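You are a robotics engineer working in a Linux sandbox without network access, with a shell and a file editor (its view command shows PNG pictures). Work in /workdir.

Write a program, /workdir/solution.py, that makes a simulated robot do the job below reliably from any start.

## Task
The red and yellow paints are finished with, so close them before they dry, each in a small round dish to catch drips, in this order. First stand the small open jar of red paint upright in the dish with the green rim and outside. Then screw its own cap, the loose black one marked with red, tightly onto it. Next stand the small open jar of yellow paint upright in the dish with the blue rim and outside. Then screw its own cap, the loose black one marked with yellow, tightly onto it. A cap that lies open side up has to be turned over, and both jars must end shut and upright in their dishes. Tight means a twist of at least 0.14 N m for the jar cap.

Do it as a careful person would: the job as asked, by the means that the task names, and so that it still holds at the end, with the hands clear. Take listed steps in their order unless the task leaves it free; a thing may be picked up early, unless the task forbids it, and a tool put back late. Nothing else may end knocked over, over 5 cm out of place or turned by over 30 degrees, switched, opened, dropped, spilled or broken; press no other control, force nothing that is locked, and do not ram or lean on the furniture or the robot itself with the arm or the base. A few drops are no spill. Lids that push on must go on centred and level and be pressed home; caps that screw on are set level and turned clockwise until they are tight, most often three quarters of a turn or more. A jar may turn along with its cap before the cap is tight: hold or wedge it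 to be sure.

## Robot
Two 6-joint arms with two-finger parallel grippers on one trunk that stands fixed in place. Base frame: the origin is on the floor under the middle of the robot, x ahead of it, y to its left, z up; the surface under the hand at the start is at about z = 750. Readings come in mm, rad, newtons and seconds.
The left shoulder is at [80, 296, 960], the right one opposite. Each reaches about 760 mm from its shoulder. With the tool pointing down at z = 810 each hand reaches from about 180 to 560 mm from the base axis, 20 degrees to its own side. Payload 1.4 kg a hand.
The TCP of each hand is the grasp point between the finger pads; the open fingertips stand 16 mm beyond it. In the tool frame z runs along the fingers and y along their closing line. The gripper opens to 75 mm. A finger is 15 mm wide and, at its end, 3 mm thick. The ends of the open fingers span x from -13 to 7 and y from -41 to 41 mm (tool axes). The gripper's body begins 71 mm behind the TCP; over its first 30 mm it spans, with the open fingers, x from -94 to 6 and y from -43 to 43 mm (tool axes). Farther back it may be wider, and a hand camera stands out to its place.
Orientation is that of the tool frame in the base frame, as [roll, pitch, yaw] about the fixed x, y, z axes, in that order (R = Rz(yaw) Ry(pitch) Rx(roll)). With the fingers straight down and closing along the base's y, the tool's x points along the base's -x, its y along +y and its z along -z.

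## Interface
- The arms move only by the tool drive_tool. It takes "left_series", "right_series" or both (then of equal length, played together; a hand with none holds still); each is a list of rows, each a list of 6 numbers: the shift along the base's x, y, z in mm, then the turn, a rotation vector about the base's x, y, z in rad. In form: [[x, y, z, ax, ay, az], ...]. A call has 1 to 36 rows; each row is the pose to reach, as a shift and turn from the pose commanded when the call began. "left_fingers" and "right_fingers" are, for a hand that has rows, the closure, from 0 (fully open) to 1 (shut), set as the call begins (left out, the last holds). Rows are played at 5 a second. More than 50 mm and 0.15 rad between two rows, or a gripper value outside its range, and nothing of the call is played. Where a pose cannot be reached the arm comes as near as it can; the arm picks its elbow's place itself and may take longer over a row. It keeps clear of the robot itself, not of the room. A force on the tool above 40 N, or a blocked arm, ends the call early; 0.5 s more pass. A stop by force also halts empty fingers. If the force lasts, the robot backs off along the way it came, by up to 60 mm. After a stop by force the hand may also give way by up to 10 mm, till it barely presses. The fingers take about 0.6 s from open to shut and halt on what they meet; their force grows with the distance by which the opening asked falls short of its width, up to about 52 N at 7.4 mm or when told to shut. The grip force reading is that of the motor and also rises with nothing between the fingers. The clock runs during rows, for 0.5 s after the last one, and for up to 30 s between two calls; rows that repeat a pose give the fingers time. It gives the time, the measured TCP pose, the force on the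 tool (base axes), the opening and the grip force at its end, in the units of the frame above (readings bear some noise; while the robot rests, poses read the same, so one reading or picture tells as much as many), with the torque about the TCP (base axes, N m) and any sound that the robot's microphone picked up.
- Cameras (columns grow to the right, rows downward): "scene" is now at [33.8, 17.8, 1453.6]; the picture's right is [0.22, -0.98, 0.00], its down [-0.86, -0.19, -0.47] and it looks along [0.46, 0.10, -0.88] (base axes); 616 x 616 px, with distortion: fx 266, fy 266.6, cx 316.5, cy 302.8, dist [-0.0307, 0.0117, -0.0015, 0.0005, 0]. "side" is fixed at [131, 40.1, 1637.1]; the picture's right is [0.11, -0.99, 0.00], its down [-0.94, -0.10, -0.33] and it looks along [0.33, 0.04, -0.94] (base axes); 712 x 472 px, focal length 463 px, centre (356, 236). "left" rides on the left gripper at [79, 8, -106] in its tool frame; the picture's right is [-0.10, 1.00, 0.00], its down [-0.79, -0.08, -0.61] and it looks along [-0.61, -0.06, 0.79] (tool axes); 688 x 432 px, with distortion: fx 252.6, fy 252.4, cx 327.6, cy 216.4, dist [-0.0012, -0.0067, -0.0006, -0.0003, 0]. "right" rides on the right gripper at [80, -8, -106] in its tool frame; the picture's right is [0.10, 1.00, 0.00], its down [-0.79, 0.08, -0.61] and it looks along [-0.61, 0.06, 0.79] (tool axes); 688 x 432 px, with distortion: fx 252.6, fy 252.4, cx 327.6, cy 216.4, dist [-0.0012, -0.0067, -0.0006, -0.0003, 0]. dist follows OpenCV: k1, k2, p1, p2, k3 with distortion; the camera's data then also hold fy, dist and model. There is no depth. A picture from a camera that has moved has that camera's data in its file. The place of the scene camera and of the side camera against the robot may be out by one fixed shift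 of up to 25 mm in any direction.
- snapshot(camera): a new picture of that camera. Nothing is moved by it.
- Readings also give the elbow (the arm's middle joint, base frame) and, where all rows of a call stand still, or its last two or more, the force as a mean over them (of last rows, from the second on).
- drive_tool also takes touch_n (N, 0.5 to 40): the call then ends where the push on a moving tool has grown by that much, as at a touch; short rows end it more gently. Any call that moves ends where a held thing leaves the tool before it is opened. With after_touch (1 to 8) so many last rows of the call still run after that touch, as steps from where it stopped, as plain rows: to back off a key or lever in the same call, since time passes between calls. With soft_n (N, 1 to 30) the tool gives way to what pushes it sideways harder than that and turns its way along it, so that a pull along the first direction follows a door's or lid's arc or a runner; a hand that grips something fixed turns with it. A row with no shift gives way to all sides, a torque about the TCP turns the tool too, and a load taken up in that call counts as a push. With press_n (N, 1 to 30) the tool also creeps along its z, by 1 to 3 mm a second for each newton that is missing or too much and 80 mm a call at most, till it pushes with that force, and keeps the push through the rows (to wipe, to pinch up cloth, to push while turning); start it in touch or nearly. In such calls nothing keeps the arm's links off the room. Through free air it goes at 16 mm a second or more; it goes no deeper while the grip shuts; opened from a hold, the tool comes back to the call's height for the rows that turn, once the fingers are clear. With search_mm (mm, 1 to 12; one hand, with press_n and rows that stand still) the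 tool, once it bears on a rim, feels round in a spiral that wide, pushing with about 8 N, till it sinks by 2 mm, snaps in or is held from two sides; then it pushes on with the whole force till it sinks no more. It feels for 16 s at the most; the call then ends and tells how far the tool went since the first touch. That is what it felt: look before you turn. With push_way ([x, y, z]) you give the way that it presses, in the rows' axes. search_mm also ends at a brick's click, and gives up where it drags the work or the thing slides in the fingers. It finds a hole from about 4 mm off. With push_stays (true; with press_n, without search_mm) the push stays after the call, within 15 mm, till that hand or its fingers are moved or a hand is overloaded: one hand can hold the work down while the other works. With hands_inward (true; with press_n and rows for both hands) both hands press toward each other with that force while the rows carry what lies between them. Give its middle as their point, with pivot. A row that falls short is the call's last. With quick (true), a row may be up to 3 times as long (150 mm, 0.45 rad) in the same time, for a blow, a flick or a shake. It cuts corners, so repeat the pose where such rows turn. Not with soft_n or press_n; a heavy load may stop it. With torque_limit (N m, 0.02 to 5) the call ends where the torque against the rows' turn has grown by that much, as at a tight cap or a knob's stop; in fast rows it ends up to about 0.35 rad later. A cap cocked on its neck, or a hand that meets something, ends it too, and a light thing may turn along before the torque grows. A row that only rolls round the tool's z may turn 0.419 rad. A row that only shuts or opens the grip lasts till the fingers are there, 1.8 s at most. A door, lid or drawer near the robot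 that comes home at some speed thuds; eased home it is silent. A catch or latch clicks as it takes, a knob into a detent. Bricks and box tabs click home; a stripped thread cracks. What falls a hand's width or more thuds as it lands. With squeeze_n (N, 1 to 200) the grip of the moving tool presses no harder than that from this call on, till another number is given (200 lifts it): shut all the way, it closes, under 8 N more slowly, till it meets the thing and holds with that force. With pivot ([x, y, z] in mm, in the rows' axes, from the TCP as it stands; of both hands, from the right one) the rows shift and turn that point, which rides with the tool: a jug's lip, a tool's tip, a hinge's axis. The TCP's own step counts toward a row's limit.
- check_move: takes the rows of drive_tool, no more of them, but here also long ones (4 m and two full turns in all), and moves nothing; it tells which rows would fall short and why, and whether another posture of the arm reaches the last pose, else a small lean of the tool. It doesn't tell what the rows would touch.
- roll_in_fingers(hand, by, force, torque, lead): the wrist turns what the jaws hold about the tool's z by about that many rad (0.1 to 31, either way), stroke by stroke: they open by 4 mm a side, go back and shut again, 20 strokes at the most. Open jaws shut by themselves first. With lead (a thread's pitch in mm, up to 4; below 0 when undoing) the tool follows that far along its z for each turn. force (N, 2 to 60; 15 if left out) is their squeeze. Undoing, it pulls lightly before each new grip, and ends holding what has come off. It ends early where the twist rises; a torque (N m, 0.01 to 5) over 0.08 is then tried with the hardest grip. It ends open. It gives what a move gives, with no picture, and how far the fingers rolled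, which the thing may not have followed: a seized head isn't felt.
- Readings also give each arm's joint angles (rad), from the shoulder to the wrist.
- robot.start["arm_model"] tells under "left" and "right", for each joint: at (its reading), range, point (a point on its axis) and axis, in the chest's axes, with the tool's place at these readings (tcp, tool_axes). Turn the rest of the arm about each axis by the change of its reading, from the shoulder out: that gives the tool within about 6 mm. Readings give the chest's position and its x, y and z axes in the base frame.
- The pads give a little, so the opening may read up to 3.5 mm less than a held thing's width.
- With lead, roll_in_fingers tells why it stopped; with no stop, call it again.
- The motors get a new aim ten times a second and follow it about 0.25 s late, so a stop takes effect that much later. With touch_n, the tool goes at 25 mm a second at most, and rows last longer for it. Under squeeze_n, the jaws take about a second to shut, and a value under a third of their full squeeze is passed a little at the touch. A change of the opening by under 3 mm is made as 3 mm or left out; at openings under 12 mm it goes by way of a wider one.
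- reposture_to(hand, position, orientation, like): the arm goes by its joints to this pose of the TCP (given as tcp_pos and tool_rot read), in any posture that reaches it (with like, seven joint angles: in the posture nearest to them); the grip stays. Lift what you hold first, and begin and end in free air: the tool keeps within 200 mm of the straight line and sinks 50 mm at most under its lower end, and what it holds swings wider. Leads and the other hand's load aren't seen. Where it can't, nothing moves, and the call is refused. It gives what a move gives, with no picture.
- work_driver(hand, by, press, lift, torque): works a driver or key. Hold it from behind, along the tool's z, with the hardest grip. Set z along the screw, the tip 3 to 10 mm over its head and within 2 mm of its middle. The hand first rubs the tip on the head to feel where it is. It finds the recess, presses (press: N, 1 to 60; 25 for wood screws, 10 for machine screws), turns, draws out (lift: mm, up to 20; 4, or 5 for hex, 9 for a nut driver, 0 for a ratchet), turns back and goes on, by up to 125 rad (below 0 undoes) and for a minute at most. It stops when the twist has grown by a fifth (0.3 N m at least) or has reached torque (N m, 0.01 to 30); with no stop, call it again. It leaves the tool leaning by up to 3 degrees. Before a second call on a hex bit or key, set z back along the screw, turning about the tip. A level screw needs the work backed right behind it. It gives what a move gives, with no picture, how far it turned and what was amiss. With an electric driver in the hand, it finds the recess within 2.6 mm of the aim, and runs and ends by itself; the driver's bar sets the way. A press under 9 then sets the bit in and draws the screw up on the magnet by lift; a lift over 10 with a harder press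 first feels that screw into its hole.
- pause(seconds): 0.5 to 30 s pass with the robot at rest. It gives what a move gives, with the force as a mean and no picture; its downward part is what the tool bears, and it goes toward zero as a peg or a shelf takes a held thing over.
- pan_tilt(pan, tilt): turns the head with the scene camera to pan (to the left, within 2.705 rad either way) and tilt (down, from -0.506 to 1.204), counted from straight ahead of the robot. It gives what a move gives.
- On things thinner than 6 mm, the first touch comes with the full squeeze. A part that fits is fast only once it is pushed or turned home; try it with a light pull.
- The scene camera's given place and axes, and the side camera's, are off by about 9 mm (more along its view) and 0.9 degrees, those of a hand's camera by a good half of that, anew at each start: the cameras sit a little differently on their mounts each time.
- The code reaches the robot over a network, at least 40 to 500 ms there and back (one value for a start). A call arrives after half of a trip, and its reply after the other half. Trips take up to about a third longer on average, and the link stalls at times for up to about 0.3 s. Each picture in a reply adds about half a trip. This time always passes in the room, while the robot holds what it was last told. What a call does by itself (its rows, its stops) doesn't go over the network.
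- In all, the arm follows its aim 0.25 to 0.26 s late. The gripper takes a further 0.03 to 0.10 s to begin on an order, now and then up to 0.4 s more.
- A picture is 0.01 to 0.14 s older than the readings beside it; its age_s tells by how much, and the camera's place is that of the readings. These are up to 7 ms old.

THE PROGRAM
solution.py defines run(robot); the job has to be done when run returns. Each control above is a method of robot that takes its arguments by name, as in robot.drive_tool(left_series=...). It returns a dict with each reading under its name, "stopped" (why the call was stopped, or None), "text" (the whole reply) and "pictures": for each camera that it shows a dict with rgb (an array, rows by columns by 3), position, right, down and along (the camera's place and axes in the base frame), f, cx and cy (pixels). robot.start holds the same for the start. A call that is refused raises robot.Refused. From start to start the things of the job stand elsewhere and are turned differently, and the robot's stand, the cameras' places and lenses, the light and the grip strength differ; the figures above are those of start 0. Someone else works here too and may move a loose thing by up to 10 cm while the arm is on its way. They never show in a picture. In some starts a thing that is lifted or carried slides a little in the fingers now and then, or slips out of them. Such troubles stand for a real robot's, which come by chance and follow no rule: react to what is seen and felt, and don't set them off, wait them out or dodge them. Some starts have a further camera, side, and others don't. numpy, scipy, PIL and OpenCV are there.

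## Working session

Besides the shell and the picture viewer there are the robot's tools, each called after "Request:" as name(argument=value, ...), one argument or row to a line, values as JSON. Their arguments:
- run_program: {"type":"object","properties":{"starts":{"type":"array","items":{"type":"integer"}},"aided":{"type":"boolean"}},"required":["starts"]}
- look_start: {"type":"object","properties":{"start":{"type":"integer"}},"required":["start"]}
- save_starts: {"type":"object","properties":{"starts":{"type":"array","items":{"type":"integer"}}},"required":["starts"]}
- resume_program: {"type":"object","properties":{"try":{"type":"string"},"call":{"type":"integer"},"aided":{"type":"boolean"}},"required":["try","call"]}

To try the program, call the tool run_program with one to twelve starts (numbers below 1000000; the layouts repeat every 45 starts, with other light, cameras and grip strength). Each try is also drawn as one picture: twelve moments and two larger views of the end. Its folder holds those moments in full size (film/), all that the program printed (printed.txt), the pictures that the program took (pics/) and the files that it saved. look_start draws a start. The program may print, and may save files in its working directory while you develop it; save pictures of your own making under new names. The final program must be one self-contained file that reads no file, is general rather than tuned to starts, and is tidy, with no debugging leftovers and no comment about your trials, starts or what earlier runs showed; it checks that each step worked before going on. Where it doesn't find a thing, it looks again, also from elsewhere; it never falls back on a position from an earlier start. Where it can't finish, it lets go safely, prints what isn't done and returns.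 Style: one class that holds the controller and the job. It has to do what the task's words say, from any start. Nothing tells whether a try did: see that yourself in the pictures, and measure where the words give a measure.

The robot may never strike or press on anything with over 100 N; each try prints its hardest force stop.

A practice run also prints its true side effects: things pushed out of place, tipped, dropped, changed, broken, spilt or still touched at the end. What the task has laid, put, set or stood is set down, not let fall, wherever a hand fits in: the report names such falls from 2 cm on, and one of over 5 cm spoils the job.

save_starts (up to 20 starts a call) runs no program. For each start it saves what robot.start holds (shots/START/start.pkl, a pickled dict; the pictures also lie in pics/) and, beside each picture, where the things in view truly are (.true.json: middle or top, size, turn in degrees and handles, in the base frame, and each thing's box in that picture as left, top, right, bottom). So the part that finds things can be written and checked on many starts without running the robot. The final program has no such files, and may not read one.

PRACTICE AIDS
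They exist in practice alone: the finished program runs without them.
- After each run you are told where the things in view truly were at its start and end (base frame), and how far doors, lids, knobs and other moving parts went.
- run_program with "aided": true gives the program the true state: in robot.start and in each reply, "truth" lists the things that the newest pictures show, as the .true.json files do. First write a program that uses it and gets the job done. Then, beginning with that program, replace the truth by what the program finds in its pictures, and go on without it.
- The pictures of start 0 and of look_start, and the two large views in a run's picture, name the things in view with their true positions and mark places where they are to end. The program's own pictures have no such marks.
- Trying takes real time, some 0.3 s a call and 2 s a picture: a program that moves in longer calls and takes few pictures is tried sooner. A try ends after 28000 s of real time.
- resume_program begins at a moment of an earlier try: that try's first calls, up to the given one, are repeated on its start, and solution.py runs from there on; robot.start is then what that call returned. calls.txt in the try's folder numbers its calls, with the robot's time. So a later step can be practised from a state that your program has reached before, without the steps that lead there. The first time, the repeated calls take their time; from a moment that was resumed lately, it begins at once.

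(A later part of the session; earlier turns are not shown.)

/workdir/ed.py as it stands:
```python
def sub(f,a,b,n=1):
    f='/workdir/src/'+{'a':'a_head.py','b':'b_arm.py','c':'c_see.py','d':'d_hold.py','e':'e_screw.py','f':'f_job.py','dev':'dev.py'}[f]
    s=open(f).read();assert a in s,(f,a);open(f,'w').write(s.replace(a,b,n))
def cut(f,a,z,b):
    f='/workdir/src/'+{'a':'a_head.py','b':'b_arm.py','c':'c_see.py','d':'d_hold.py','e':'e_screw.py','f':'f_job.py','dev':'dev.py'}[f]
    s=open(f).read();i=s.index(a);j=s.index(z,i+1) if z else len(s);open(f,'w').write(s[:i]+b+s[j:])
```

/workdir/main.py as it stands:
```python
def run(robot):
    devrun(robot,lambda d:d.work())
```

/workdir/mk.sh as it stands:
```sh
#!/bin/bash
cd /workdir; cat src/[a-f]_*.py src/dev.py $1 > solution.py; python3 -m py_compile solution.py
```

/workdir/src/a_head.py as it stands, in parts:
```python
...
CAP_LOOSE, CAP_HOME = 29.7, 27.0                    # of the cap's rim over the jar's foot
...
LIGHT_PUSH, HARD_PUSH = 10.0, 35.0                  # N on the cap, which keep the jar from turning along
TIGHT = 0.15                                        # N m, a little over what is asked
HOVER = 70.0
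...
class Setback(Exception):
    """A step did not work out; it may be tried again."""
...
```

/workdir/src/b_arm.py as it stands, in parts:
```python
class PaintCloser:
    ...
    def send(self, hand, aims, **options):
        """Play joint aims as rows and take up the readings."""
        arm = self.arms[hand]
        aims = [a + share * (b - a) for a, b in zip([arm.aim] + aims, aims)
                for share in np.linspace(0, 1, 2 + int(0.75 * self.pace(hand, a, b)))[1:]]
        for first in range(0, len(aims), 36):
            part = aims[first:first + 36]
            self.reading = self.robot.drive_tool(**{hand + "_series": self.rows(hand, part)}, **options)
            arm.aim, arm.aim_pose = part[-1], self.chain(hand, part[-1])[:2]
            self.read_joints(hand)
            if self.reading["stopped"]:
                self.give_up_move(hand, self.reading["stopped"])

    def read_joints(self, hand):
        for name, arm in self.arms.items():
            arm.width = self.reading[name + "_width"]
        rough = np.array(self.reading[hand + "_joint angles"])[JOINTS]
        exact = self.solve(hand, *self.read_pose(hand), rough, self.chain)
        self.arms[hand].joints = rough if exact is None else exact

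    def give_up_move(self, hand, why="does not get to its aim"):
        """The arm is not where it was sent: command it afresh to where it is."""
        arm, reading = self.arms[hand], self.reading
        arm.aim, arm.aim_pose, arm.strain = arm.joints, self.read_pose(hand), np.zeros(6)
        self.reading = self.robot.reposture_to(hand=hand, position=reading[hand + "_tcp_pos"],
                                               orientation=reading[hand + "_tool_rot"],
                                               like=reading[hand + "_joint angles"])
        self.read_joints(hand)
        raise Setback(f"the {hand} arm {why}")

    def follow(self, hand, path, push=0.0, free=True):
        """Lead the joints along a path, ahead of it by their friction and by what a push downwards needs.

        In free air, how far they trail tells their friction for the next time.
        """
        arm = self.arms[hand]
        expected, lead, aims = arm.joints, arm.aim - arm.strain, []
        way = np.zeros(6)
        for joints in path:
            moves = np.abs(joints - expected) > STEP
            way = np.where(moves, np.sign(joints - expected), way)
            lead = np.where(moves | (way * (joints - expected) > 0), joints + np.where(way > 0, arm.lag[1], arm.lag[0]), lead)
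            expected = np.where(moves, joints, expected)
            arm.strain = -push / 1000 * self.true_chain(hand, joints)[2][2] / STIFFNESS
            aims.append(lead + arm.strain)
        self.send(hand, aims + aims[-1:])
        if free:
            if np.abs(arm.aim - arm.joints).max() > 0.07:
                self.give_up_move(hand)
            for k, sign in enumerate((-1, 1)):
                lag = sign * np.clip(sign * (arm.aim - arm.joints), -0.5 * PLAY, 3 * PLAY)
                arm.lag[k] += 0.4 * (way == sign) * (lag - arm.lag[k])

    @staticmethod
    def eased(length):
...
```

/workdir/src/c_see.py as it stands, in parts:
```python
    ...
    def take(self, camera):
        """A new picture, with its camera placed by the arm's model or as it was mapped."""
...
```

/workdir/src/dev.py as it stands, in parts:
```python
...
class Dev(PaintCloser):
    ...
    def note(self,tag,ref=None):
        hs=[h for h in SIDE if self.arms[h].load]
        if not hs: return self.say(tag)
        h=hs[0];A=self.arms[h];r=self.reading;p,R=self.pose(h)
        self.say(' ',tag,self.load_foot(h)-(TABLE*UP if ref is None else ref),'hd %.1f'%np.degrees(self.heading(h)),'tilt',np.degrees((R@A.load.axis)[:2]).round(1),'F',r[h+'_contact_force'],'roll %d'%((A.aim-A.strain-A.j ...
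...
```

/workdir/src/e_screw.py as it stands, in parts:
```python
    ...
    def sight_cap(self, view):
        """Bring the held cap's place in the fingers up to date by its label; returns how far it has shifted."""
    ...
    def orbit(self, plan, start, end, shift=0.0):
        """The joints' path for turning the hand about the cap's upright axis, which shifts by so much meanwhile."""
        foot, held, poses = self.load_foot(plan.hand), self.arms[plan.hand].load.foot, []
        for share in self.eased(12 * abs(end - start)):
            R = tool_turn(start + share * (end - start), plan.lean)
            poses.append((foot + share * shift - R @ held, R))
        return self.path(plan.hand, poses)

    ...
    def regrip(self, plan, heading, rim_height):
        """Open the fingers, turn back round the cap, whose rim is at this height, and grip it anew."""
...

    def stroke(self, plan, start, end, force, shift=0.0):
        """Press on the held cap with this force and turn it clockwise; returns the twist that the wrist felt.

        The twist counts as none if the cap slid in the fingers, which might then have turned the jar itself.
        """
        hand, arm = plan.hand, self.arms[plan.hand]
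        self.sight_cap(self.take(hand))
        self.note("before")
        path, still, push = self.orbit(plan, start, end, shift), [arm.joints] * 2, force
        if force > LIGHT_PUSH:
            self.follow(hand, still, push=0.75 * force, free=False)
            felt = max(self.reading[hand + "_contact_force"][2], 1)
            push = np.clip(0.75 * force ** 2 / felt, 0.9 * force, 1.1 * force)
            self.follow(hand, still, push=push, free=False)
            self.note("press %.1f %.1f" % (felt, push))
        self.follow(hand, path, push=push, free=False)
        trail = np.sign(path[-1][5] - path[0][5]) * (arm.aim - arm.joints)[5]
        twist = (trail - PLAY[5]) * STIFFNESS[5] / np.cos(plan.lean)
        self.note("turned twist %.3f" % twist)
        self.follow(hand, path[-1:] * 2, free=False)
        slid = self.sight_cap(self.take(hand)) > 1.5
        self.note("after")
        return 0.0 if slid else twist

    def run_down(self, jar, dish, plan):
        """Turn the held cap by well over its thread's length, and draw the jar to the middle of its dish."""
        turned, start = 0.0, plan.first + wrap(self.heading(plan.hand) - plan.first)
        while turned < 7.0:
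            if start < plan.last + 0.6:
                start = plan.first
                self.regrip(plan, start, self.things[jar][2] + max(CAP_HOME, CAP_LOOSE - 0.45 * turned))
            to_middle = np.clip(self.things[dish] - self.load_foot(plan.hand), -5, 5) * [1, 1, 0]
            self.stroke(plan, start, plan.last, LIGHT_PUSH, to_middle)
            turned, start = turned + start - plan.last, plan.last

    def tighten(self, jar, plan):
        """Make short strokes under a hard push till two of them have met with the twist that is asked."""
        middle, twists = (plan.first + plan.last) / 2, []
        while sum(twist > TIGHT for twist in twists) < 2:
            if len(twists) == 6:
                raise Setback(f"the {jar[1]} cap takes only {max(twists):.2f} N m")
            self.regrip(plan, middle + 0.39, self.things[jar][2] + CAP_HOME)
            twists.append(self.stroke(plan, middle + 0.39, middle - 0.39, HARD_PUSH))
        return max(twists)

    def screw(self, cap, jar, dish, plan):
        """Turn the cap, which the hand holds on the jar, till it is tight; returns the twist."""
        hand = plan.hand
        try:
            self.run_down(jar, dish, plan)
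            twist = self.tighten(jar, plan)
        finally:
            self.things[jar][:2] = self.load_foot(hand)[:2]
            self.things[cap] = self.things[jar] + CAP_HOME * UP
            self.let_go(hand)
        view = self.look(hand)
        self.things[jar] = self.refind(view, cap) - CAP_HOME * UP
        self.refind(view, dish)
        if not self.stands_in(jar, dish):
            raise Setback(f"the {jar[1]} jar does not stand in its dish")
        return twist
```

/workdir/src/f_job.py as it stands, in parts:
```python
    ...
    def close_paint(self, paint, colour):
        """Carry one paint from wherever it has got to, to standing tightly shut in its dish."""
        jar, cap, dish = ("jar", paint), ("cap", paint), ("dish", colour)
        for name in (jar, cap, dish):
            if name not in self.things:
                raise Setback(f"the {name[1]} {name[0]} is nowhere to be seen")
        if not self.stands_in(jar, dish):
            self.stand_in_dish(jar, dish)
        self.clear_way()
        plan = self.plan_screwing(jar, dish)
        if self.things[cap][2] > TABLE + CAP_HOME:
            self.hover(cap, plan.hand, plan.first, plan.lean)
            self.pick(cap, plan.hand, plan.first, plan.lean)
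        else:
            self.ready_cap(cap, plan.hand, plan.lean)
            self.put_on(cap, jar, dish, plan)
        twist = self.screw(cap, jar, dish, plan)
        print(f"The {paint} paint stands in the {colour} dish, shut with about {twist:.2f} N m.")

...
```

```bash
cd /workdir && grep -A2 "LIM" runs/038_start18/dev.txt | grep -c . ; grep -B1 "after" runs/038_start18/dev.txt | grep sight | cut -c1-50;  grep -v "look\|sight_cap\|find_within" runs/035_start11/dev.txt | cut -c1-200 | tr -s ' ' | grep -v "refind\|CP\|pick\|before"
```

```text
35
 742.2 sight_cap [] -> 0.0 cpu 0.0
 759.3 sight_cap [] -> 0.041666666666666685 cpu 0.
 775.2 sight_cap [] -> 0.04166666666666664 cpu 0.0
 793.9 sight_cap [] -> 0.0 cpu 0.0
 809.1 sight_cap [] -> 0.04166666666666668 cpu 0.0
 828.0 sight_cap [] -> 0.09316949906249117 cpu 0.0
 855.1 sight_cap [] -> 0.0589255650988789 cpu 0.0
 872.3 sight_cap [] -> 0.08333333333333336 cpu 0.0
 889.2 sight_cap [] -> 0.05892556509887897 cpu 0.0
 908.1 sight_cap [] -> 0.041666666666666685 cpu 0.
 74.7 plan_grip [('jar', 'red'), (0, 15, 25, 35, 40, 45, 50), ('dish', 'green')] -> ['right', np.float64(0.11811025946400644), np.float64(0.7853981633974483)] cpu 2.8
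 154.3 lower ['right', array([291.59, 49.5 , 758. ])] -> None cpu 0.1
 160.0 stand_in_dish [('jar', 'red'), ('dish', 'green')] -> None cpu 4.0
 166.6 plan_screwing [('jar', 'red'), ('dish', 'green')] -> namespace(hand='left', lean=np.float64(0.0), first=np.float64(0.5911273026260806), last=np.float64(-2.201399500564847), hooks=[np.float64(0.
 166.6 plan_grip [('cap', 'red'), (30, 35, 40, 45, 50)] -> ['right', np.float64(0.6054877062660785), np.float64(0.5235987755982988)] cpu 1.7
 295.9 hand_over ['right'] -> left cpu 1.0
 334.3 lower ['left', array([380., 0., 750.])] -> None cpu 0.1
 340.1 set_down ['left'] -> cpu 0.8
 340.1 ready_cap [('cap', 'red'), 'left', np.float64(0.0)] -> None cpu 4.1
 340.1 plan_grip [('cap', 'red')] -> ['left', np.float64(-0.7502923073513436), np.float64(0.0)] cpu 0.1
 367.5 above [-3.05 4.46 8.83] hd -56.3 tilt [-10.9 16.4] F [2.4, -3.3, -0.7] roll -1 30.7 
 373.4 down [ 2.7 -4.76 -2.08] hd -56.1 tilt [ 0.5 -0.4] F [0.1, 1.2, 5.5] roll 5 30.7 
 386.9 above [1.54 5.4 9.44] hd -96.1 tilt [ 1.9 19.6] F [2.0, -1.8, 0.7] roll -6 30.7 
 392.9 down [-0.52 -8.67 -7.1 ] hd -95.6 tilt [0.1 0.2] F [-1.0, 1.7, 3.4] roll 0 30.7 
 392.9 put_on [('cap', 'red'), ('jar', 'red'), ('dish', 'green')] -> None cpu 1.2
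 418.7 turned twist 0.019 [295.83 43.95 35.29] hd -126.0 tilt [0.5 1.4] F [2.2, -2.0, 8.9] roll -6 30.7 
 420.2 after [294.25 48.27 37.42] hd -126.2 tilt [0.4 0.1] F [2.0, -2.9, -1.4] roll -6 30.7 v32 REL 176 c 295,46,793 y128 t1 i 291,45,765 y-43 t0 j 295,46,777 y-48 t1
 449.7 turned twist 0.055 [290.92 48.83 33.48] hd -125.8 tilt [0.4 0.6] F [0.5, -2.4, 8.0] roll -10 31.2 
 451.3 after [290.55 50.13 35.13] hd -126.2 tilt [ 0.2 -0.1] F [1.4, -0.7, -0.1] roll -7 31.2 v35 REL 27 c 292,48,792 y-32 t0 i 291,45,765 y-43 t0 j 292,48,776 y-59 t0
 488.2 turned twist 0.064 [292.13 49.82 33.83] hd -125.5 tilt [0.3 0.2] F [2.5, -1.7, 9.6] roll -11 31.2 
 489.7 after [292.12 50.34 35.19] hd -126.2 tilt [-0.2 -0.2] F [3.3, -4.0, -1.6] roll -4 31.2 v38 REL 22 c 293,48,791 y168 t0 i 291,45,765 y-44 t0 j 293,48,776 y146 t0
 509.8 press 29.6 31.5 [291.22 56.95 27.31] hd -23.8 tilt [ 0.7 -0.6] F [-1.7, 0.6, 31.1] roll -2 31.2 
 513.5 turned twist 0.176 [288.42 57.02 26.93] hd -67.0 tilt [ 1.7 -0.1] F [0.8, -1.2, 31.6] roll -22 31.2 
 515.2 after [294.73 53.18 35.76] hd -68.5 tilt [-0.1 0. ] F [1.6, 0.4, -2.2] roll -6 31.2 v41 REL 4 c 295,50,792 y124 t0 i 291,45,765 y-44 t0 j 295,50,777 y120 t0
 531.5 press 26.7 34.4 [293.46 58.04 26.13] hd -23.3 tilt [ 0.8 -1.2] F [-0.9, -0.1, 32.4] roll 1 31.2 
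 535.2 turned twist 0.154 [290.95 59.76 26.09] hd -67.3 tilt [ 1.7 -1. ] F [0.6, -0.3, 34.6] roll -20 31.2 
 537.0 after [297.77 55.93 35.6 ] hd -68.2 tilt [ 0.3 -0.3] F [-1.5, 1.0, -2.2] roll -5 31.2 v44 REL 4 c 298,53,792 y79 t0 i 291,45,765 y-45 t0 j 298,53,777 y75 t0
 543.3 screw [('cap', 'red'), ('jar', 'red'), ('dish', 'green')] -> 0.17615965470123643 cpu 1.1
 549.0 plan_grip [('jar', 'yellow'), (0, 15, 25, 35, 40, 45, 50), ('dish', 'blue')] -> ['right', np.float64(0.17000828913378188), np.float64(0.6108652381980153)] cpu 3.5
 647.1 lower ['right', array([ 256.46, -156.12, 758. ])] -> None cpu 0.1
 652.8 stand_in_dish [('jar', 'yellow'), ('dish', 'blue')] -> None cpu 4.6
 658.8 plan_screwing [('jar', 'yellow'), ('dish', 'blue')] -> namespace(hand='right', lean=np.float64(0.0), first=np.float64(2.0379005285146006), last=np.float64(-0.7546262746763264), hooks=[np.float6
 658.8 plan_grip [('cap', 'yellow'), (30, 35, 40, 45, 50)] -> ['left', np.float64(-0.47643648701474073), np.float64(0.6981317007977318)] cpu 2.0
 827.5 hand_over ['left'] -> right cpu 1.0
 871.6 lower ['right', array([380., 0., 750.])] -> None cpu 0.1
 877.3 set_down ['right'] -> cpu 0.9
 877.3 ready_cap [('cap', 'yellow'), 'right', np.float64(0.0)] -> None cpu 4.5
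 877.3 plan_grip [('cap', 'yellow')] -> ['right', np.float64(0.7541360802804447), np.float64(0.0)] cpu 0.1
 912.3 above [-4.79 -3.65 9.66] hd 37.0 tilt [-15.8 -12. ] F [-1.4, -0.9, -2.0] roll 9 30.7 
 918.2 down [ 7.74 5.47 -7.07] hd 36.6 tilt [-0.6 0.1] F [-0.1, 0.4, 5.0] roll 0 30.7 
 918.2 put_on [('cap', 'yellow'), ('jar', 'yellow'), ('dish', 'blue')] -> None cpu 1.0
 923.9 turned twist 0.005 [ 263.48 -150.78 35.79] hd -43.2 tilt [-1.3 -0.1] F [3.6, 2.1, 8.7] roll 4 30.7 
 925.4 after [ 257.3 -153.39 37.06] hd -43.5 tilt [0. 0.3] F [3.5, 0.3, -2.4] roll 1 30.7 v63 REL -100 c 253,-155,794 y-122 t0 i 252,-160,765 y-133 t0 j 253,-155,777 y-22 t0
 954.9 turned twist 0.023 [ 256.7 -156.23 35.21] hd -43.1 tilt [-0.5 -0.1] F [1.8, 1.1, 8.3] roll 6 31.2 
 956.4 after [ 255.26 -156.88 36.78] hd -43.5 tilt [-0.1 -0.2] F [0.4, 0.9, -2.4] roll 2 31.2 v66 REL 110 c 250,-159,793 y78 t1 i 252,-160,765 y-133 t0 j 251,-158,777 y-32 t1
 993.0 turned twist 0.089 [ 254.36 -159.37 34.41] hd -42.9 tilt [0.2 0.7] F [0.7, 1.6, 8.7] roll 13 31.2 
 994.6 after [ 253.66 -158.02 35.29] hd -43.5 tilt [0.2 0.2] F [0.2, -0.8, -1.5] roll 4 31.2 v69 REL 33 c 249,-160,791 y-82 t0 i 252,-160,765 y-133 t0 j 249,-160,776 y-115 t0
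1022.4 turned twist 0.116 [ 254.02 -160.41 34.07] hd -42.8 tilt [0. 0.8] F [2.0, 1.6, 9.5] roll 16 31.2 
1023.9 after [ 254.8 -158.09 34.95] hd -43.5 tilt [0. 0.1] F [-0.9, 0.3, -2.4] roll 6 31.2 v72 REL 32 c 250,-160,792 y118 t0 i 252,-160,765 y-134 t0 j 250,-160,776 y86 t0
1043.5 press 27.3 33.7 [ 249.81 -158.17 30.71] hd 59.1 tilt [0.5 0.4] F [1.3, -1.4, 30.3] roll 3 31.2 
1047.2 turned twist 0.190 [ 249.22 -160.12 30.38] hd 15.8 tilt [0.5 1.2] F [0.4, 1.5, 32.7] roll 25 31.2 
1048.9 after [ 250.24 -157.05 35.5 ] hd 14.6 tilt [0.5 0.3] F [0.2, 0.1, -2.0] roll 9 31.2 v75 REL 19 c 245,-159,792 y74 t1 i 252,-160,765 y-134 t0 j 245,-160,777 y55 t1
1065.0 press 27.0 34.0 [ 245.87 -158.43 30.95] hd 59.7 tilt [0.5 0.5] F [-0.2, -2.0, 33.2] roll 10 31.2 
1068.6 turned twist 0.206 [ 244.67 -159.89 30.81] hd 16.0 tilt [0.7 1.1] F [0.4, 2.2, 33.6] roll 27 31.2 
1070.4 after [ 250.71 -154.09 35.9 ] hd 14.4 tilt [-0.1 -0.2] F [0.0, 0.7, -1.7] roll 6 31.2 v78 REL 18 c 246,-156,792 y29 t0 i 252,-160,765 y-135 t0 j 246,-156,777 y11 t0
1076.6 screw [('cap', 'yellow'), ('jar', 'yellow'), ('dish', 'blue')] -> 0.2062356247716606 cpu 1.2
1082.9 free_hands [] -> None cpu 0.0
```

```bash
cd /workdir && python3 - <<'EOF'
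from ed import *
sub('b','''        """Play joint aims as rows and take up the readings."""''','''        """Play joint aims as rows and take up the readings; True if a torque limit ended them."""''')
sub('b','''            if self.reading["stopped"]:
                self.give_up_move(hand, self.reading["stopped"])''','''            stop = self.reading["stopped"]
            if stop:
                self.aim_afresh(hand)
                if "torque_limit" in options and "torque" in stop:
                    return True
                raise Setback(f"the {hand} arm {stop}")
        return False''')
sub('b','''    def give_up_move(self, hand, why="does not get to its aim"):
        """The arm is not where it was sent: command it afresh to where it is."""''','''    def aim_afresh(self, hand):
        """The arm is not where it was sent: command it to where it is."""''')
sub('b','''        self.read_joints(hand)
        raise Setback(f"the {hand} arm {why}")
''','''        self.read_joints(hand)

    def give_up_move(self, hand):
        self.aim_afresh(hand)
        raise Setback(f"the {hand} arm does not get to its aim")
''')
sub('b',"def follow(self, hand, path, push=0.0, free=True):","def follow(self, hand, path, push=0.0, free=True, **options):")
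sub('b',"        self.send(hand, aims + aims[-1:])\n","        at_limit = self.send(hand, aims + aims[-1:], **options)\n")
sub('b',"(lag - arm.lag[k])\n","(lag - arm.lag[k])\n        return at_limit\n")
cut('e',"    def stroke(self","    def run_down(",'''    def stroke(self, plan, start, end, force, shift=0.0, **options):
        """Press on the held cap with this force and turn it clockwise; True if that met with a torque limit.

        It does not count if the cap slid in the fingers, which might then have turned the jar itself.
        """
        hand, arm = plan.hand, self.arms[plan.hand]
        self.sight_cap(self.take(hand))
        self.note("before")
        path, still, push = self.orbit(plan, start, end, shift), [arm.joints] * 2, force
        if force > LIGHT_PUSH:
            self.follow(hand, still, push=0.75 * force, free=False)
            felt = max(self.reading[hand + "_contact_force"][2], 1)
            push = np.clip(0.75 * force ** 2 / felt, 0.9 * force, 1.1 * force)
            self.follow(hand, still, push=push, free=False)
            self.note("press %.1f %.1f" % (felt, push))
        at_limit = self.follow(hand, path, push=push, free=False, **options)
        self.note("turned %s" % at_limit)
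        if not at_limit:
            self.follow(hand, path[-1:] * 2, free=False)
        slid = self.sight_cap(self.take(hand)) > 1.5
        self.note("after")
        return at_limit and not slid

''')
cut('e',"    def tighten(self","    def screw(self",'''    def tighten(self, jar, plan):
        """Make short strokes under a hard push till one meets with the twist that is asked, and two more."""
        def hard_stroke(**options):
            middle = (plan.first + plan.last) / 2
            self.regrip(plan, middle + 0.39, self.things[jar][2] + CAP_HOME)
            return self.stroke(plan, middle + 0.39, middle - 0.39, HARD_PUSH, **options)

        if not any(hard_stroke(torque_limit=TIGHT) for _ in range(5)):
            raise Setback(f"the {jar[1]} cap does not get tight")
        for _ in range(2):
            hard_stroke()

''')
sub('e','''till it is tight; returns the twist."""''','''till it is tight."""''')
sub('e',"twist = self.tighten(jar, plan)","self.tighten(jar, plan)")
sub('e',"        return twist\n","")
sub('f',"twist = self.screw(","self.screw(")
sub('f',"shut with about {twist:.2f} N m.","shut with at least {TIGHT} N m.")
sub('a',"TIGHT = 0.15                                        # N m, a little over what is asked","TIGHT = 0.16                                        # N m, a little over what is asked")
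EOF
./mk.sh main.py
```

```text
(no output)
```

Request:
run_program(
  starts=[8,1,2,3],
  aided=true,
)

```text
start 8: the program ran to its end; ended at 1072 s after 953 calls; force stops 0; side effects: none; picture: runs/039_start8/film.png
truly, at the start (base frame, mm): 
truly, at the end (base frame, mm): paint jar middle [319.0, 118.0, 776.0], turned -98.0 degrees; mixing dish middle [315.0, 106.0, 765.0], turned -83.0 degrees; paint jar middle [653.0, -115.0, 768.0], turned -90.0 degrees; mixing dish middle [318.0, -170.0, 765.0], turned -147.0 degrees; jar cap middle [319.0, 118.0, 791.0], turned -43.0 degrees; number block middle [549.0, 354.0, 767.0], turned -95.0 degrees; number block middle [545.0, 292.0, 767.0], turned -78.0 degrees; number block middle [549.0, 230.0, 767.0], turned -93.0 degrees; letter block middle [610.0, 360.0, 767.0], turned -83.0 degrees; fine brush middle [601.0, -435.0, 759.0], turned 0.0 degrees; round brush middle [601.0, -413.0, 760.0], turned 0.0 degrees; letter block middle [614.0, 298.0, 767.0], turned -99.0 degrees; thick brush middle [601.0, -457.0, 761.0], turned 0.0 degrees; jar cap middle [569.0, -176.0, 783.0], turned -55.0 degrees
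Setback: the red cap does not get tight.
Setback: the red cap does not get tight.
Setback: the red cap does not get tight.
Not done: the red paint is not tightly shut in the green dish.
Not done: the yellow paint is not tightly shut in the blue dish.

start 1: the program ran to its end; ended at 406 s after 202 calls; force stops 0; side effects: none; picture: runs/039_start1/film.png
truly, at the start (base frame, mm): 
truly, at the end (base frame, mm): paint jar middle [392.0, 120.0, 776.0], turned 111.0 degrees; mixing dish middle [404.0, 113.0, 765.0], turned 49.0 degrees; paint jar middle [653.0, -65.0, 768.0], turned -90.0 degrees; mixing dish middle [331.0, -142.0, 765.0], turned -130.0 degrees; jar cap middle [392.0, 120.0, 791.0], turned 4.0 degrees; number block middle [549.0, 404.0, 767.0], turned -95.0 degrees; number block middle [545.0, 342.0, 767.0], turned -78.0 degrees; number block middle [549.0, 280.0, 767.0], turned -93.0 degrees; fine brush middle [601.0, -385.0, 759.0], turned 0.0 degrees; round brush middle [601.0, -363.0, 760.0], turned 0.0 degrees; thick brush middle [601.0, -407.0, 761.0], turned 0.0 degrees
Setback: the left arm stopped in row 3 (left hand): the arm was blocked; the commanded pose is now the measured one.
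Setback: the left arm cannot reach along its way.
Setback: the left arm cannot reach along its way.
Not done: the red paint is not tightly shut in the green dish.
Not done: the yellow paint is not tightly shut in the blue dish.

start 2: the program ran to its end; ended at 473 s after 216 calls; force stops 0; side effects: none; picture: runs/039_start2/film.png
truly, at the start (base frame, mm): 
truly, at the end (base frame, mm): paint jar middle [382.0, 89.0, 776.0], turned 51.0 degrees; mixing dish middle [392.0, 81.0, 765.0], turned -170.0 degrees; paint jar middle [653.0, -65.0, 768.0], turned -90.0 degrees; mixing dish middle [297.0, -137.0, 765.0], turned 115.0 degrees; number block middle [549.0, 404.0, 767.0], turned -95.0 degrees; number block middle [545.0, 342.0, 767.0], turned -78.0 degrees; jar cap middle [382.0, 89.0, 791.0], turned -3.0 degrees; number block middle [549.0, 280.0, 767.0], turned -93.0 degrees; fine brush middle [601.0, -385.0, 759.0], turned 0.0 degrees; letter block middle [610.0, 410.0, 767.0], turned -83.0 degrees; round brush middle [601.0, -363.0, 760.0], turned 0.0 degrees; thick brush middle [601.0, -407.0, 761.0], turned 0.0 degrees; letter block middle [614.0, 348.0, 767.0], turned -99.0 degrees
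Setback: the left arm stopped in row 3 (left hand): the arm was blocked; the commanded pose is now the measured one.
Setback: the left arm cannot reach along its way.
Setback: the left arm cannot reach along its way.
Not done: the red paint is not tightly shut in the green dish.
Not done: the yellow paint is not tightly shut in the blue dish.

start 3: the program ran to its end; ended at 403 s after 215 calls; force stops 0; side effects: none; picture: runs/039_start3/film.png
truly, at the start (base frame, mm): 
truly, at the end (base frame, mm): paint jar middle [385.0, 97.0, 776.0], turned 73.0 degrees; mixing dish middle [395.0, 91.0, 765.0], turned -128.0 degrees; paint jar middle [603.0, -15.0, 768.0], turned -90.0 degrees; mixing dish middle [348.0, -44.0, 765.0], turned -83.0 degrees; number block middle [495.0, 392.0, 767.0], turned -78.0 degrees; number block middle [499.0, 454.0, 767.0], turned -95.0 degrees; number block middle [499.0, 330.0, 767.0], turned -93.0 degrees; jar cap middle [385.0, 97.0, 791.0], turned 15.0 degrees; fine brush middle [551.0, -335.0, 759.0], turned 0.0 degrees; thick brush middle [551.0, -357.0, 761.0], turned 0.0 degrees; round brush middle [551.0, -313.0, 760.0], turned 0.0 degrees; letter block middle [564.0, 398.0, 767.0], turned -99.0 degrees; letter block middle [560.0, 460.0, 767.0], turned -83.0 degrees; letter block middle [560.0, 336.0, 767.0], turned -86.0 degrees; crayon middle [530.0, 255.0, 754.0], turned 3.0 degrees; crayon middle [536.0, 231.0, 754.0], turned -4.0 degrees
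Setback: the left arm stopped in row 3 (left hand): the arm was blocked; the commanded pose is now the measured one.
Setback: the left arm cannot reach along its way.
Setback: the left arm cannot reach along its way.
Not done: the red paint is not tightly shut in the green dish.
Not done: the yellow paint is not tightly shut in the blue dish.
```

```bash
cd /workdir; cat > l2.sh <<'EOF'
#!/bin/bash
grep -v "  look\|sight_cap\|find_within\|refind\| pick " runs/$1/dev.txt | sed 's/np.float64//g' | cut -c1-${2:-200} | tr -s ' '
EOF
chmod +x l2.sh; ./l2.sh 039_start8 | sed -n '1,200p' | grep -v "before\|CP" | head -90; ./l2.sh 039_start1 | tail -22
```

```text
 64.8 plan_grip [('jar', 'red'), (0, 15, 25, 35, 40, 45, 50), ('dish', 'green')] -> ['right', (0.1636661323718375), (0.6981317007977318)] cpu 3.5
 136.9 lower ['right', array([319.08, 90.71, 758. ])] -> None cpu 0.1
 142.0 stand_in_dish [('jar', 'red'), ('dish', 'green')] -> None cpu 4.6
 148.6 plan_screwing [('jar', 'red'), ('dish', 'green')] -> namespace(hand='left', lean=(0.0), first=(0.7305049681444684), last=(-2.0620218350464588), hooks=[(0.7305049681444684), (0.5559720429450354)
 148.6 plan_grip [('cap', 'red'), (30, 35, 40, 45, 50)] -> ['right', (0.5511323364298167), (0.5235987755982988)] cpu 1.9
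 221.1 hand_over ['right'] -> left cpu 1.1
 254.1 lower ['left', array([380., 0., 750.])] -> None cpu 0.1
 259.0 set_down ['left'] -> cpu 0.9
 259.0 ready_cap [('cap', 'red'), 'left', (0.0)] -> None cpu 4.5
 259.0 plan_grip [('cap', 'red')] -> ['left', (-0.7503988041752774), (0.0)] cpu 0.0
 280.6 above [-5.37 3.67 9.22] hd -38.3 tilt [-15.4 12.4] F [2.7, -2.5, -0.5] roll -4 31.1 
 286.2 down [ 8.04 -6.2 -6.09] hd -38.5 tilt [-0.5 0.2] F [1.3, -0.2, 4.8] roll 0 31.1 
 286.2 put_on [('cap', 'red'), ('jar', 'red'), ('dish', 'green')] -> None cpu 0.8
 291.3 turned None [326.95 88.61 36.79] hd -118.2 tilt [-0.3 0.9] F [2.1, -0.8, 9.9] roll -4 31.1 
 292.5 after [326.49 91.82 38.81] hd -118.3 tilt [-0.1 0. ] F [2.0, -2.6, -0.6] roll 0 31.1 v30 REL -58 c 330,92,794 y-99 t0 i 323,89,765 y-66 t0 j 331,92,776 y-41 t0
 320.0 turned None [323.03 91.31 34.95] hd -118.0 tilt [0.1 0.2] F [3.0, -1.4, 9.0] roll -3 31.3 
 321.3 after [321.28 94.91 37.97] hd -118.3 tilt [ 0.3 -1.1] F [1.1, -0.7, 0.2] roll -1 31.3 v33 REL 147 c 325,95,793 y101 t2 i 323,89,765 y-67 t0 j 325,96,777 y-46 t2
 346.2 turned None [318.94 90.89 33.68] hd -118.1 tilt [0. 0.6] F [-2.3, 1.3, 10.6] roll -8 31.3 
 347.5 after [319.54 92.98 37.05] hd -118.3 tilt [ 0.2 -0.2] F [-0.4, 0.3, -3.4] roll -3 31.3 v36 REL 76 c 324,94,793 y-59 t1 i 323,89,765 y-67 t0 j 324,94,777 y-135 t1
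 373.8 turned None [318.01 86.76 33.38] hd -117.4 tilt [0.2 0.7] F [1.1, -0.7, 9.7] roll -14 30.7 
 375.0 after [319.68 90.93 35.66] hd -118.2 tilt [-0.2 -0.2] F [2.2, -2.8, -0.1] roll 0 30.7 v39 REL 74 c 324,91,792 y141 t1 i 323,89,765 y-67 t0 j 324,92,776 y67 t1
 393.0 press 29.4 31.5 [318.25 95.62 27.22] hd -15.9 tilt [ 0.6 -0.8] F [-0.8, -0.3, 30.9] roll -3 30.9 
 398.2 turned None [312.39 98.42 35.64] hd -39.2 tilt [ 2.6 -1.2] F [2.4, -0.7, 0.0] roll 0 30.9 
 399.9 after [320.79 95.94 35.67] hd -60.5 tilt [ 0.8 -0.5] F [1.9, -0.5, 0.2] roll 1 30.9 v42 REL 61 c 324,96,792 y96 t1 i 323,89,765 y-68 t0 j 324,97,776 y35 t1
 414.4 press 28.8 31.9 [318.2 99.8 28.06] hd -15.6 tilt [ 0.5 -0.7] F [1.2, -1.4, 31.4] roll 2 31.3 
 417.5 turned None [312.38 100.38 35.95] hd -22.8 tilt [ 2.8 -0.4] F [3.1, -1.7, -0.3] roll 0 31.3 
 419.8 after [319.33 99.33 35.89] hd -60.5 tilt [ 0.7 -0.7] F [3.1, -2.3, -0.4] roll -2 31.3 v45 REL 59 c 323,100,792 y52 t1 i 323,89,765 y-68 t0 j 323,100,776 y-7 t1
 433.0 press 27.2 33.8 [317.1 104.51 26.35] hd -15.2 tilt [ 0.6 -0.9] F [2.4, -0.7, 32.8] roll 0 31.3 
 436.8 turned None [312.51 105.21 35.22] hd -28.1 tilt [ 2.4 -0.1] F [0.1, 0.3, -0.8] roll 0 31.3 
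 438.9 after [319.88 102.58 35.04] hd -60.3 tilt [0.2 0.1] F [2.1, -0.9, 0.4] roll -4 31.3 v48 REL 55 c 323,103,791 y7 t0 i 321,92,765 y-67 t0 j 323,103,776 y-48 t0
 451.8 press 26.3 34.9 [316.46 107.83 26.84] hd -15.3 tilt [ 0.5 -0.8] F [1.1, -1.3, 32.6] roll 1 30.9 
 453.8 turned None [310.91 107. 35.56] hd -16.5 tilt [ 2.2 -0.5] F [0.2, -0.5, 0.3] roll 0 30.9 
 456.0 after [319.6 105.73 35.79] hd -60.2 tilt [ 0.5 -0. ] F [3.9, -2.5, 0.0] roll -4 30.9 v51 REL 55 c 324,106,791 y-37 t1 i 320,95,765 y-69 t0 j 323,106,776 y-92 t1
 470.5 press 30.1 31.5 [316.89 110.03 27.03] hd -15.9 tilt [ 0.9 -1. ] F [-0.9, 0.2, 31.0] roll -4 31.1 
 472.8 turned None [311.53 110.3 36.06] hd -19.4 tilt [ 2.4 -0.2] F [0.4, -1.3, -1.2] roll 2 31.1 
 475.1 after [319.02 110.14 35.84] hd -60.3 tilt [ 0.7 -0. ] F [1.8, 0.0, -1.2] roll 0 31.1 v54 REL 55 c 323,110,791 y-81 t1 i 319,98,765 y-73 t0 j 323,110,776 y-136 t1
 480.2 SETBACK the red cap does not get tight
 485.0 free_hands [] -> None cpu 0.0
 549.3 plan_screwing [('jar', 'red'), ('dish', 'green')] -> namespace(hand='left', lean=(0.0), first=(0.7663275537545621), last=(-2.026199249436365), hooks=[(0.7663275537545621), (0.5917946285551291),
 598.1 turned None [314.84 103.72 35.15] hd -115.7 tilt [0.1 0.6] F [1.5, -1.4, 9.2] roll -15 30.9 
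 599.3 after [318.23 107.04 38.54] hd -116.1 tilt [ 0.1 -0.2] F [-1.3, 1.1, -1.1] roll -1 30.9 v71 REL 54 c 321,105,793 y118 t1 i 319,98,765 y-74 t0 j 321,106,778 y64 t1
 625.0 turned None [315.08 100.04 35.48] hd -115.6 tilt [0.4 0.7] F [0.1, 1.0, 8.7] roll -12 30.9 
 626.2 after [316.23 101.79 37.33] hd -116.2 tilt [ 0.1 -0.1] F [1.3, -1.5, -1.0] roll -4 30.9 v74 REL 55 c 320,102,791 y-41 t1 i 319,98,765 y-74 t0 j 320,102,776 y-96 t1
 656.2 turned None [315.79 97.32 34.09] hd -115.7 tilt [0.1 0.8] F [2.2, -1.5, 10.9] roll -9 31.3 
 657.5 after [318.52 98.02 36.12] hd -116.0 tilt [-0.3 0.4] F [-0.6, 0.5, 0.1] roll -1 31.3 v77 REL 54 c 323,99,792 y159 t1 i 319,98,765 y-74 t0 j 323,99,776 y105 t1
 675.1 press 24.5 37.5 [316.68 102.93 26.18] hd -13.6 tilt [ 0.7 -0.9] F [-2.7, 0.5, 34.7] roll -5 31.1 
 677.2 turned None [309.41 103.19 35.39] hd -14.9 tilt [ 2.7 -0.7] F [1.1, 0.1, 0.6] roll -1 31.1 
 679.5 after [319.42 101.6 35.3 ] hd -58.5 tilt [ 0.3 -0.4] F [2.5, -0.1, -0.1] roll 0 31.1 v80 REL 55 c 323,102,791 y115 t1 i 319,98,765 y-74 t0 j 323,102,776 y60 t1
 696.9 press 26.8 34.3 [316.92 106.53 27.01] hd -13.7 tilt [ 0.5 -0.5] F [-1.5, -0.7, 30.8] roll -3 30.7 
 699.1 turned None [310.11 106.28 35.26] hd -15.5 tilt [ 2.7 -0.5] F [0.9, 0.0, 0.6] roll 0 30.7 
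 701.4 after [320.04 104.38 35.27] hd -58.4 tilt [ 0.2 -0.3] F [2.4, -1.8, 0.5] roll -4 30.7 v83 REL 54 c 324,105,791 y70 t1 i 319,98,765 y-75 t0 j 324,105,776 y16 t1
 716.8 press 27.4 33.5 [317.82 110.39 26.75] hd -14.0 tilt [ 0.9 -1. ] F [-1.2, 0.2, 32.4] roll 1 31.3 
 719.0 turned None [310.43 110.2 35.71] hd -15.8 tilt [ 2.7 -0.8] F [1.1, -0.1, 0.0] roll 0 31.3 
 721.2 after [318.19 108.53 35.87] hd -58.4 tilt [ 0.6 -0.3] F [1.5, -1.2, 0.4] roll -3 31.3 v86 REL 55 c 322,109,791 y26 t1 i 319,98,765 y-75 t0 j 322,109,776 y-29 t1
 736.3 press 29.9 31.5 [315.11 112.15 28.15] hd -13.9 tilt [ 0.5 -0.7] F [-0.8, -0.2, 29.9] roll -3 31.3 
 742.1 turned None [313.76 112.32 28.66] hd -57.4 tilt [ 0.9 -0.4] F [1.1, 0.8, 31.1] roll -18 31.3 
 743.6 after [319.11 111.52 38.1 ] hd -58.4 tilt [-0.1 -0.2] F [2.7, -0.8, -2.1] roll 0 31.3 v89 REL 55 c 323,111,793 y-19 t0 i 319,99,765 y-76 t0 j 323,111,778 y-74 t0
 758.0 press 30.2 31.5 [316.9 114.61 28.18] hd -13.9 tilt [ 0.7 -0.7] F [-0.2, 0.2, 30.5] roll -3 31.1 
 760.3 turned None [311.19 115.02 36.11] hd -15.8 tilt [ 2.1 -0.3] F [0.6, -0.1, -0.6] roll 0 31.1 
 762.5 after [317.62 114.4 35.77] hd -58.3 tilt [0.3 0.1] F [2.8, -1.8, -1.1] roll -3 31.1 v92 REL 54 c 322,115,791 y-63 t0 i 318,102,765 y-79 t0 j 322,115,776 y-117 t0
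 767.6 SETBACK the red cap does not get tight
 772.3 free_hands [] -> None cpu 0.0
 837.4 plan_screwing [('jar', 'red'), ('dish', 'green')] -> namespace(hand='left', lean=(0.0), first=(0.775808771161326), last=(-2.016718032029601), hooks=[(0.775808771161326), (0.601275845961893), (0
 889.6 turned None [315.95 107.97 35.25] hd -115.3 tilt [0.1 0.8] F [0.6, -0.1, 8.4] roll -8 30.9 
 890.9 after [316.37 110.33 36.95] hd -115.9 tilt [0. 0.2] F [3.2, -2.5, -0.8] roll 1 30.9 v109 REL 55 c 320,110,791 y138 t1 i 318,102,765 y-79 t0 j 320,110,776 y83 t1
 917.0 turned None [312.76 102.8 35.74] hd -115.0 tilt [0.3 0.8] F [1.1, 0.0, 10.0] roll -10 31.3 
 918.2 after [313.52 104.23 37.81] hd -115.8 tilt [-0. -0.2] F [0.7, -1.2, 0.2] roll -2 31.3 v112 REL 54 c 317,104,792 y-22 t1 i 318,102,765 y-80 t0 j 317,104,776 y-76 t1
 943.0 turned None [313.83 101.34 34.76] hd -115.0 tilt [0.1 0.8] F [1.8, -3.1, 9.9] roll -12 31.3 
 944.2 after [313.92 103.57 37.16] hd -115.6 tilt [ 0.3 -0. ] F [-0.5, 1.2, -1.5] roll -2 31.3 v115 REL 55 c 318,103,792 y179 t0 i 318,102,765 y-80 t0 j 318,103,777 y124 t0
 966.6 press 28.8 31.9 [311.4 108.87 27.48] hd -13.4 tilt [ 0.2 -0.8] F [-0.4, 0.2, 31.7] roll 0 31.5 
 968.8 turned None [305.32 108.84 35.71] hd -14.6 tilt [ 1.8 -0.6] F [0.7, -0.8, 0.4] roll 0 31.5 
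 971.0 after [313.65 108.14 35.45] hd -57.9 tilt [ 0. -0.4] F [1.6, 0.4, -1.3] roll 0 31.3 v118 REL 55 c 317,108,791 y134 t1 i 318,102,765 y-80 t0 j 317,109,776 y79 t1
 987.4 press 27.1 33.9 [310.86 112.51 26.73] hd -13.4 tilt [ 0.7 -0.5] F [-1.1, 0.3, 33.0] roll -4 31.1 
 989.6 turned None [305.43 112.44 35.39] hd -15.1 tilt [ 2.4 -0.2] F [-0.2, 0.0, 0.3] roll 0 31.1 
 991.9 after [313.1 110.62 35.42] hd -58.0 tilt [ 0.4 -0.4] F [0.9, -2.0, -1.0] roll -4 31.1 v121 REL 55 c 317,111,791 y90 t1 i 318,102,765 y-80 t0 j 317,111,776 y35 t1
1007.3 press 29.2 31.5 [311.58 115.68 29.61] hd -13.3 tilt [ 0.6 -0.6] F [-0.4, -1.6, 30.8] roll -1 30.7 
1009.6 turned None [305.43 115.06 36.16] hd -16.7 tilt [2.2 0.1] F [1.4, -1.2, 0.5] roll 0 30.7 
1011.8 after [313.56 114.22 36.24] hd -57.8 tilt [ 0.2 -0.1] F [3.3, -1.4, -1.4] roll -4 30.7 v124 REL 55 c 318,114,791 y46 t1 i 317,103,765 y-81 t0 j 318,114,776 y-9 t1
1029.8 press 28.8 31.9 [311.2 118.09 28.27] hd -13.4 tilt [ 0.7 -0.8] F [-0.4, 0.2, 30.5] roll -3 31.3 
1035.3 turned None [308.68 117.9 28.06] hd -56.9 tilt [ 1. -0.4] F [1.0, 0.7, 31.2] roll -23 31.3 
1036.7 after [315.36 115.5 36.99] hd -57.9 tilt [ 0. -0.] F [-0.2, 0.2, -1.4] roll -3 31.3 v127 REL 55 c 319,115,793 y1 t0 i 317,104,765 y-83 t0 j 319,116,778 y-54 t0
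1053.4 press 25.9 35.5 [312.56 120.12 26.98] hd -13.5 tilt [ 0.8 -0.6] F [0.8, -1.5, 32.4] roll 0 31.3 
1055.7 turned None [306.59 118.73 35.65] hd -15.4 tilt [ 2.7 -0.5] F [3.1, -1.2, -1.0] roll 1 31.3 
1057.9 after [314.7 117.64 35.43] hd -58.1 tilt [ 0.5 -0.5] F [1.3, -0.5, 1.1] roll -1 31.3 v130 REL 55 c 319,118,791 y-43 t1 i 315,106,765 y-83 t0 j 319,118,776 y-98 t1
1063.0 SETBACK the red cap does not get tight
1067.8 free_hands [] -> None cpu 0.0
 359.2 before [405.05 96.38 36.03] hd 49.9 tilt [-0.2 0. ] F [3.5, -0.9, -0.1] roll -4 31.4 v36 REL -104 c 401,113,791 y167 t0 i 406,112,765 y50 t0 j 401,113,776 y-89 t0
 368.5 turned None [408.11 94.57 34.53] hd -110.1 tilt [0.1 0.2] F [2.8, -1.6, 9.5] roll -8 31.4 
 369.8 after [404.17 97.13 36.36] hd -110.4 tilt [ 1. -0.6] F [-2.0, 2.0, -0.1] roll -5 31.4 v37 REL -105 c 401,115,792 y7 t1 i 406,112,765 y50 t0 j 401,116,777 y112 t1
 383.8 before [404.7 101.07 35.58] hd -7.9 tilt [ 0. -0.2] F [2.0, -1.9, -0.3] roll -3 31.4 v39 REL -106 c 401,117,791 y6 t0 i 406,112,765 y50 t0 j 401,117,776 y112 t0
 386.8 press 27.7 33.2 [400.33 104.11 27.87] hd -8.0 tilt [ 0.8 -0.9] F [-0.7, 0.5, 32.8] roll -2 31.4 
 389.2 TEXT ['stops so far: 1']
 390.3 TEXT ['stops so far: 1']
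 391.8 TEXT ['stops so far: 1']
 394.3 TEXT ['stops so far: 1']
 394.3 SETBACK the left arm stopped in row 3 (left hand): the arm was blocked; the commanded pose is now the measured one
 394.3 CP 5 call 195 free_hands
 395.4 TEXT ['stops so far: 1']
 396.6 TEXT ['stops so far: 1']
 396.6 SETBACK the left arm cannot reach along its way
 396.6 CP 6 call 197 free_hands
 397.7 TEXT ['stops so far: 1']
 399.0 TEXT ['stops so far: 1']
 399.0 SETBACK the left arm cannot reach along its way
 399.0 CP 7 call 199 free_hands
 400.1 TEXT ['stops so far: 1']
 401.3 TEXT ['stops so far: 1']
 405.7 TEXT ['stops so far: 1']
```

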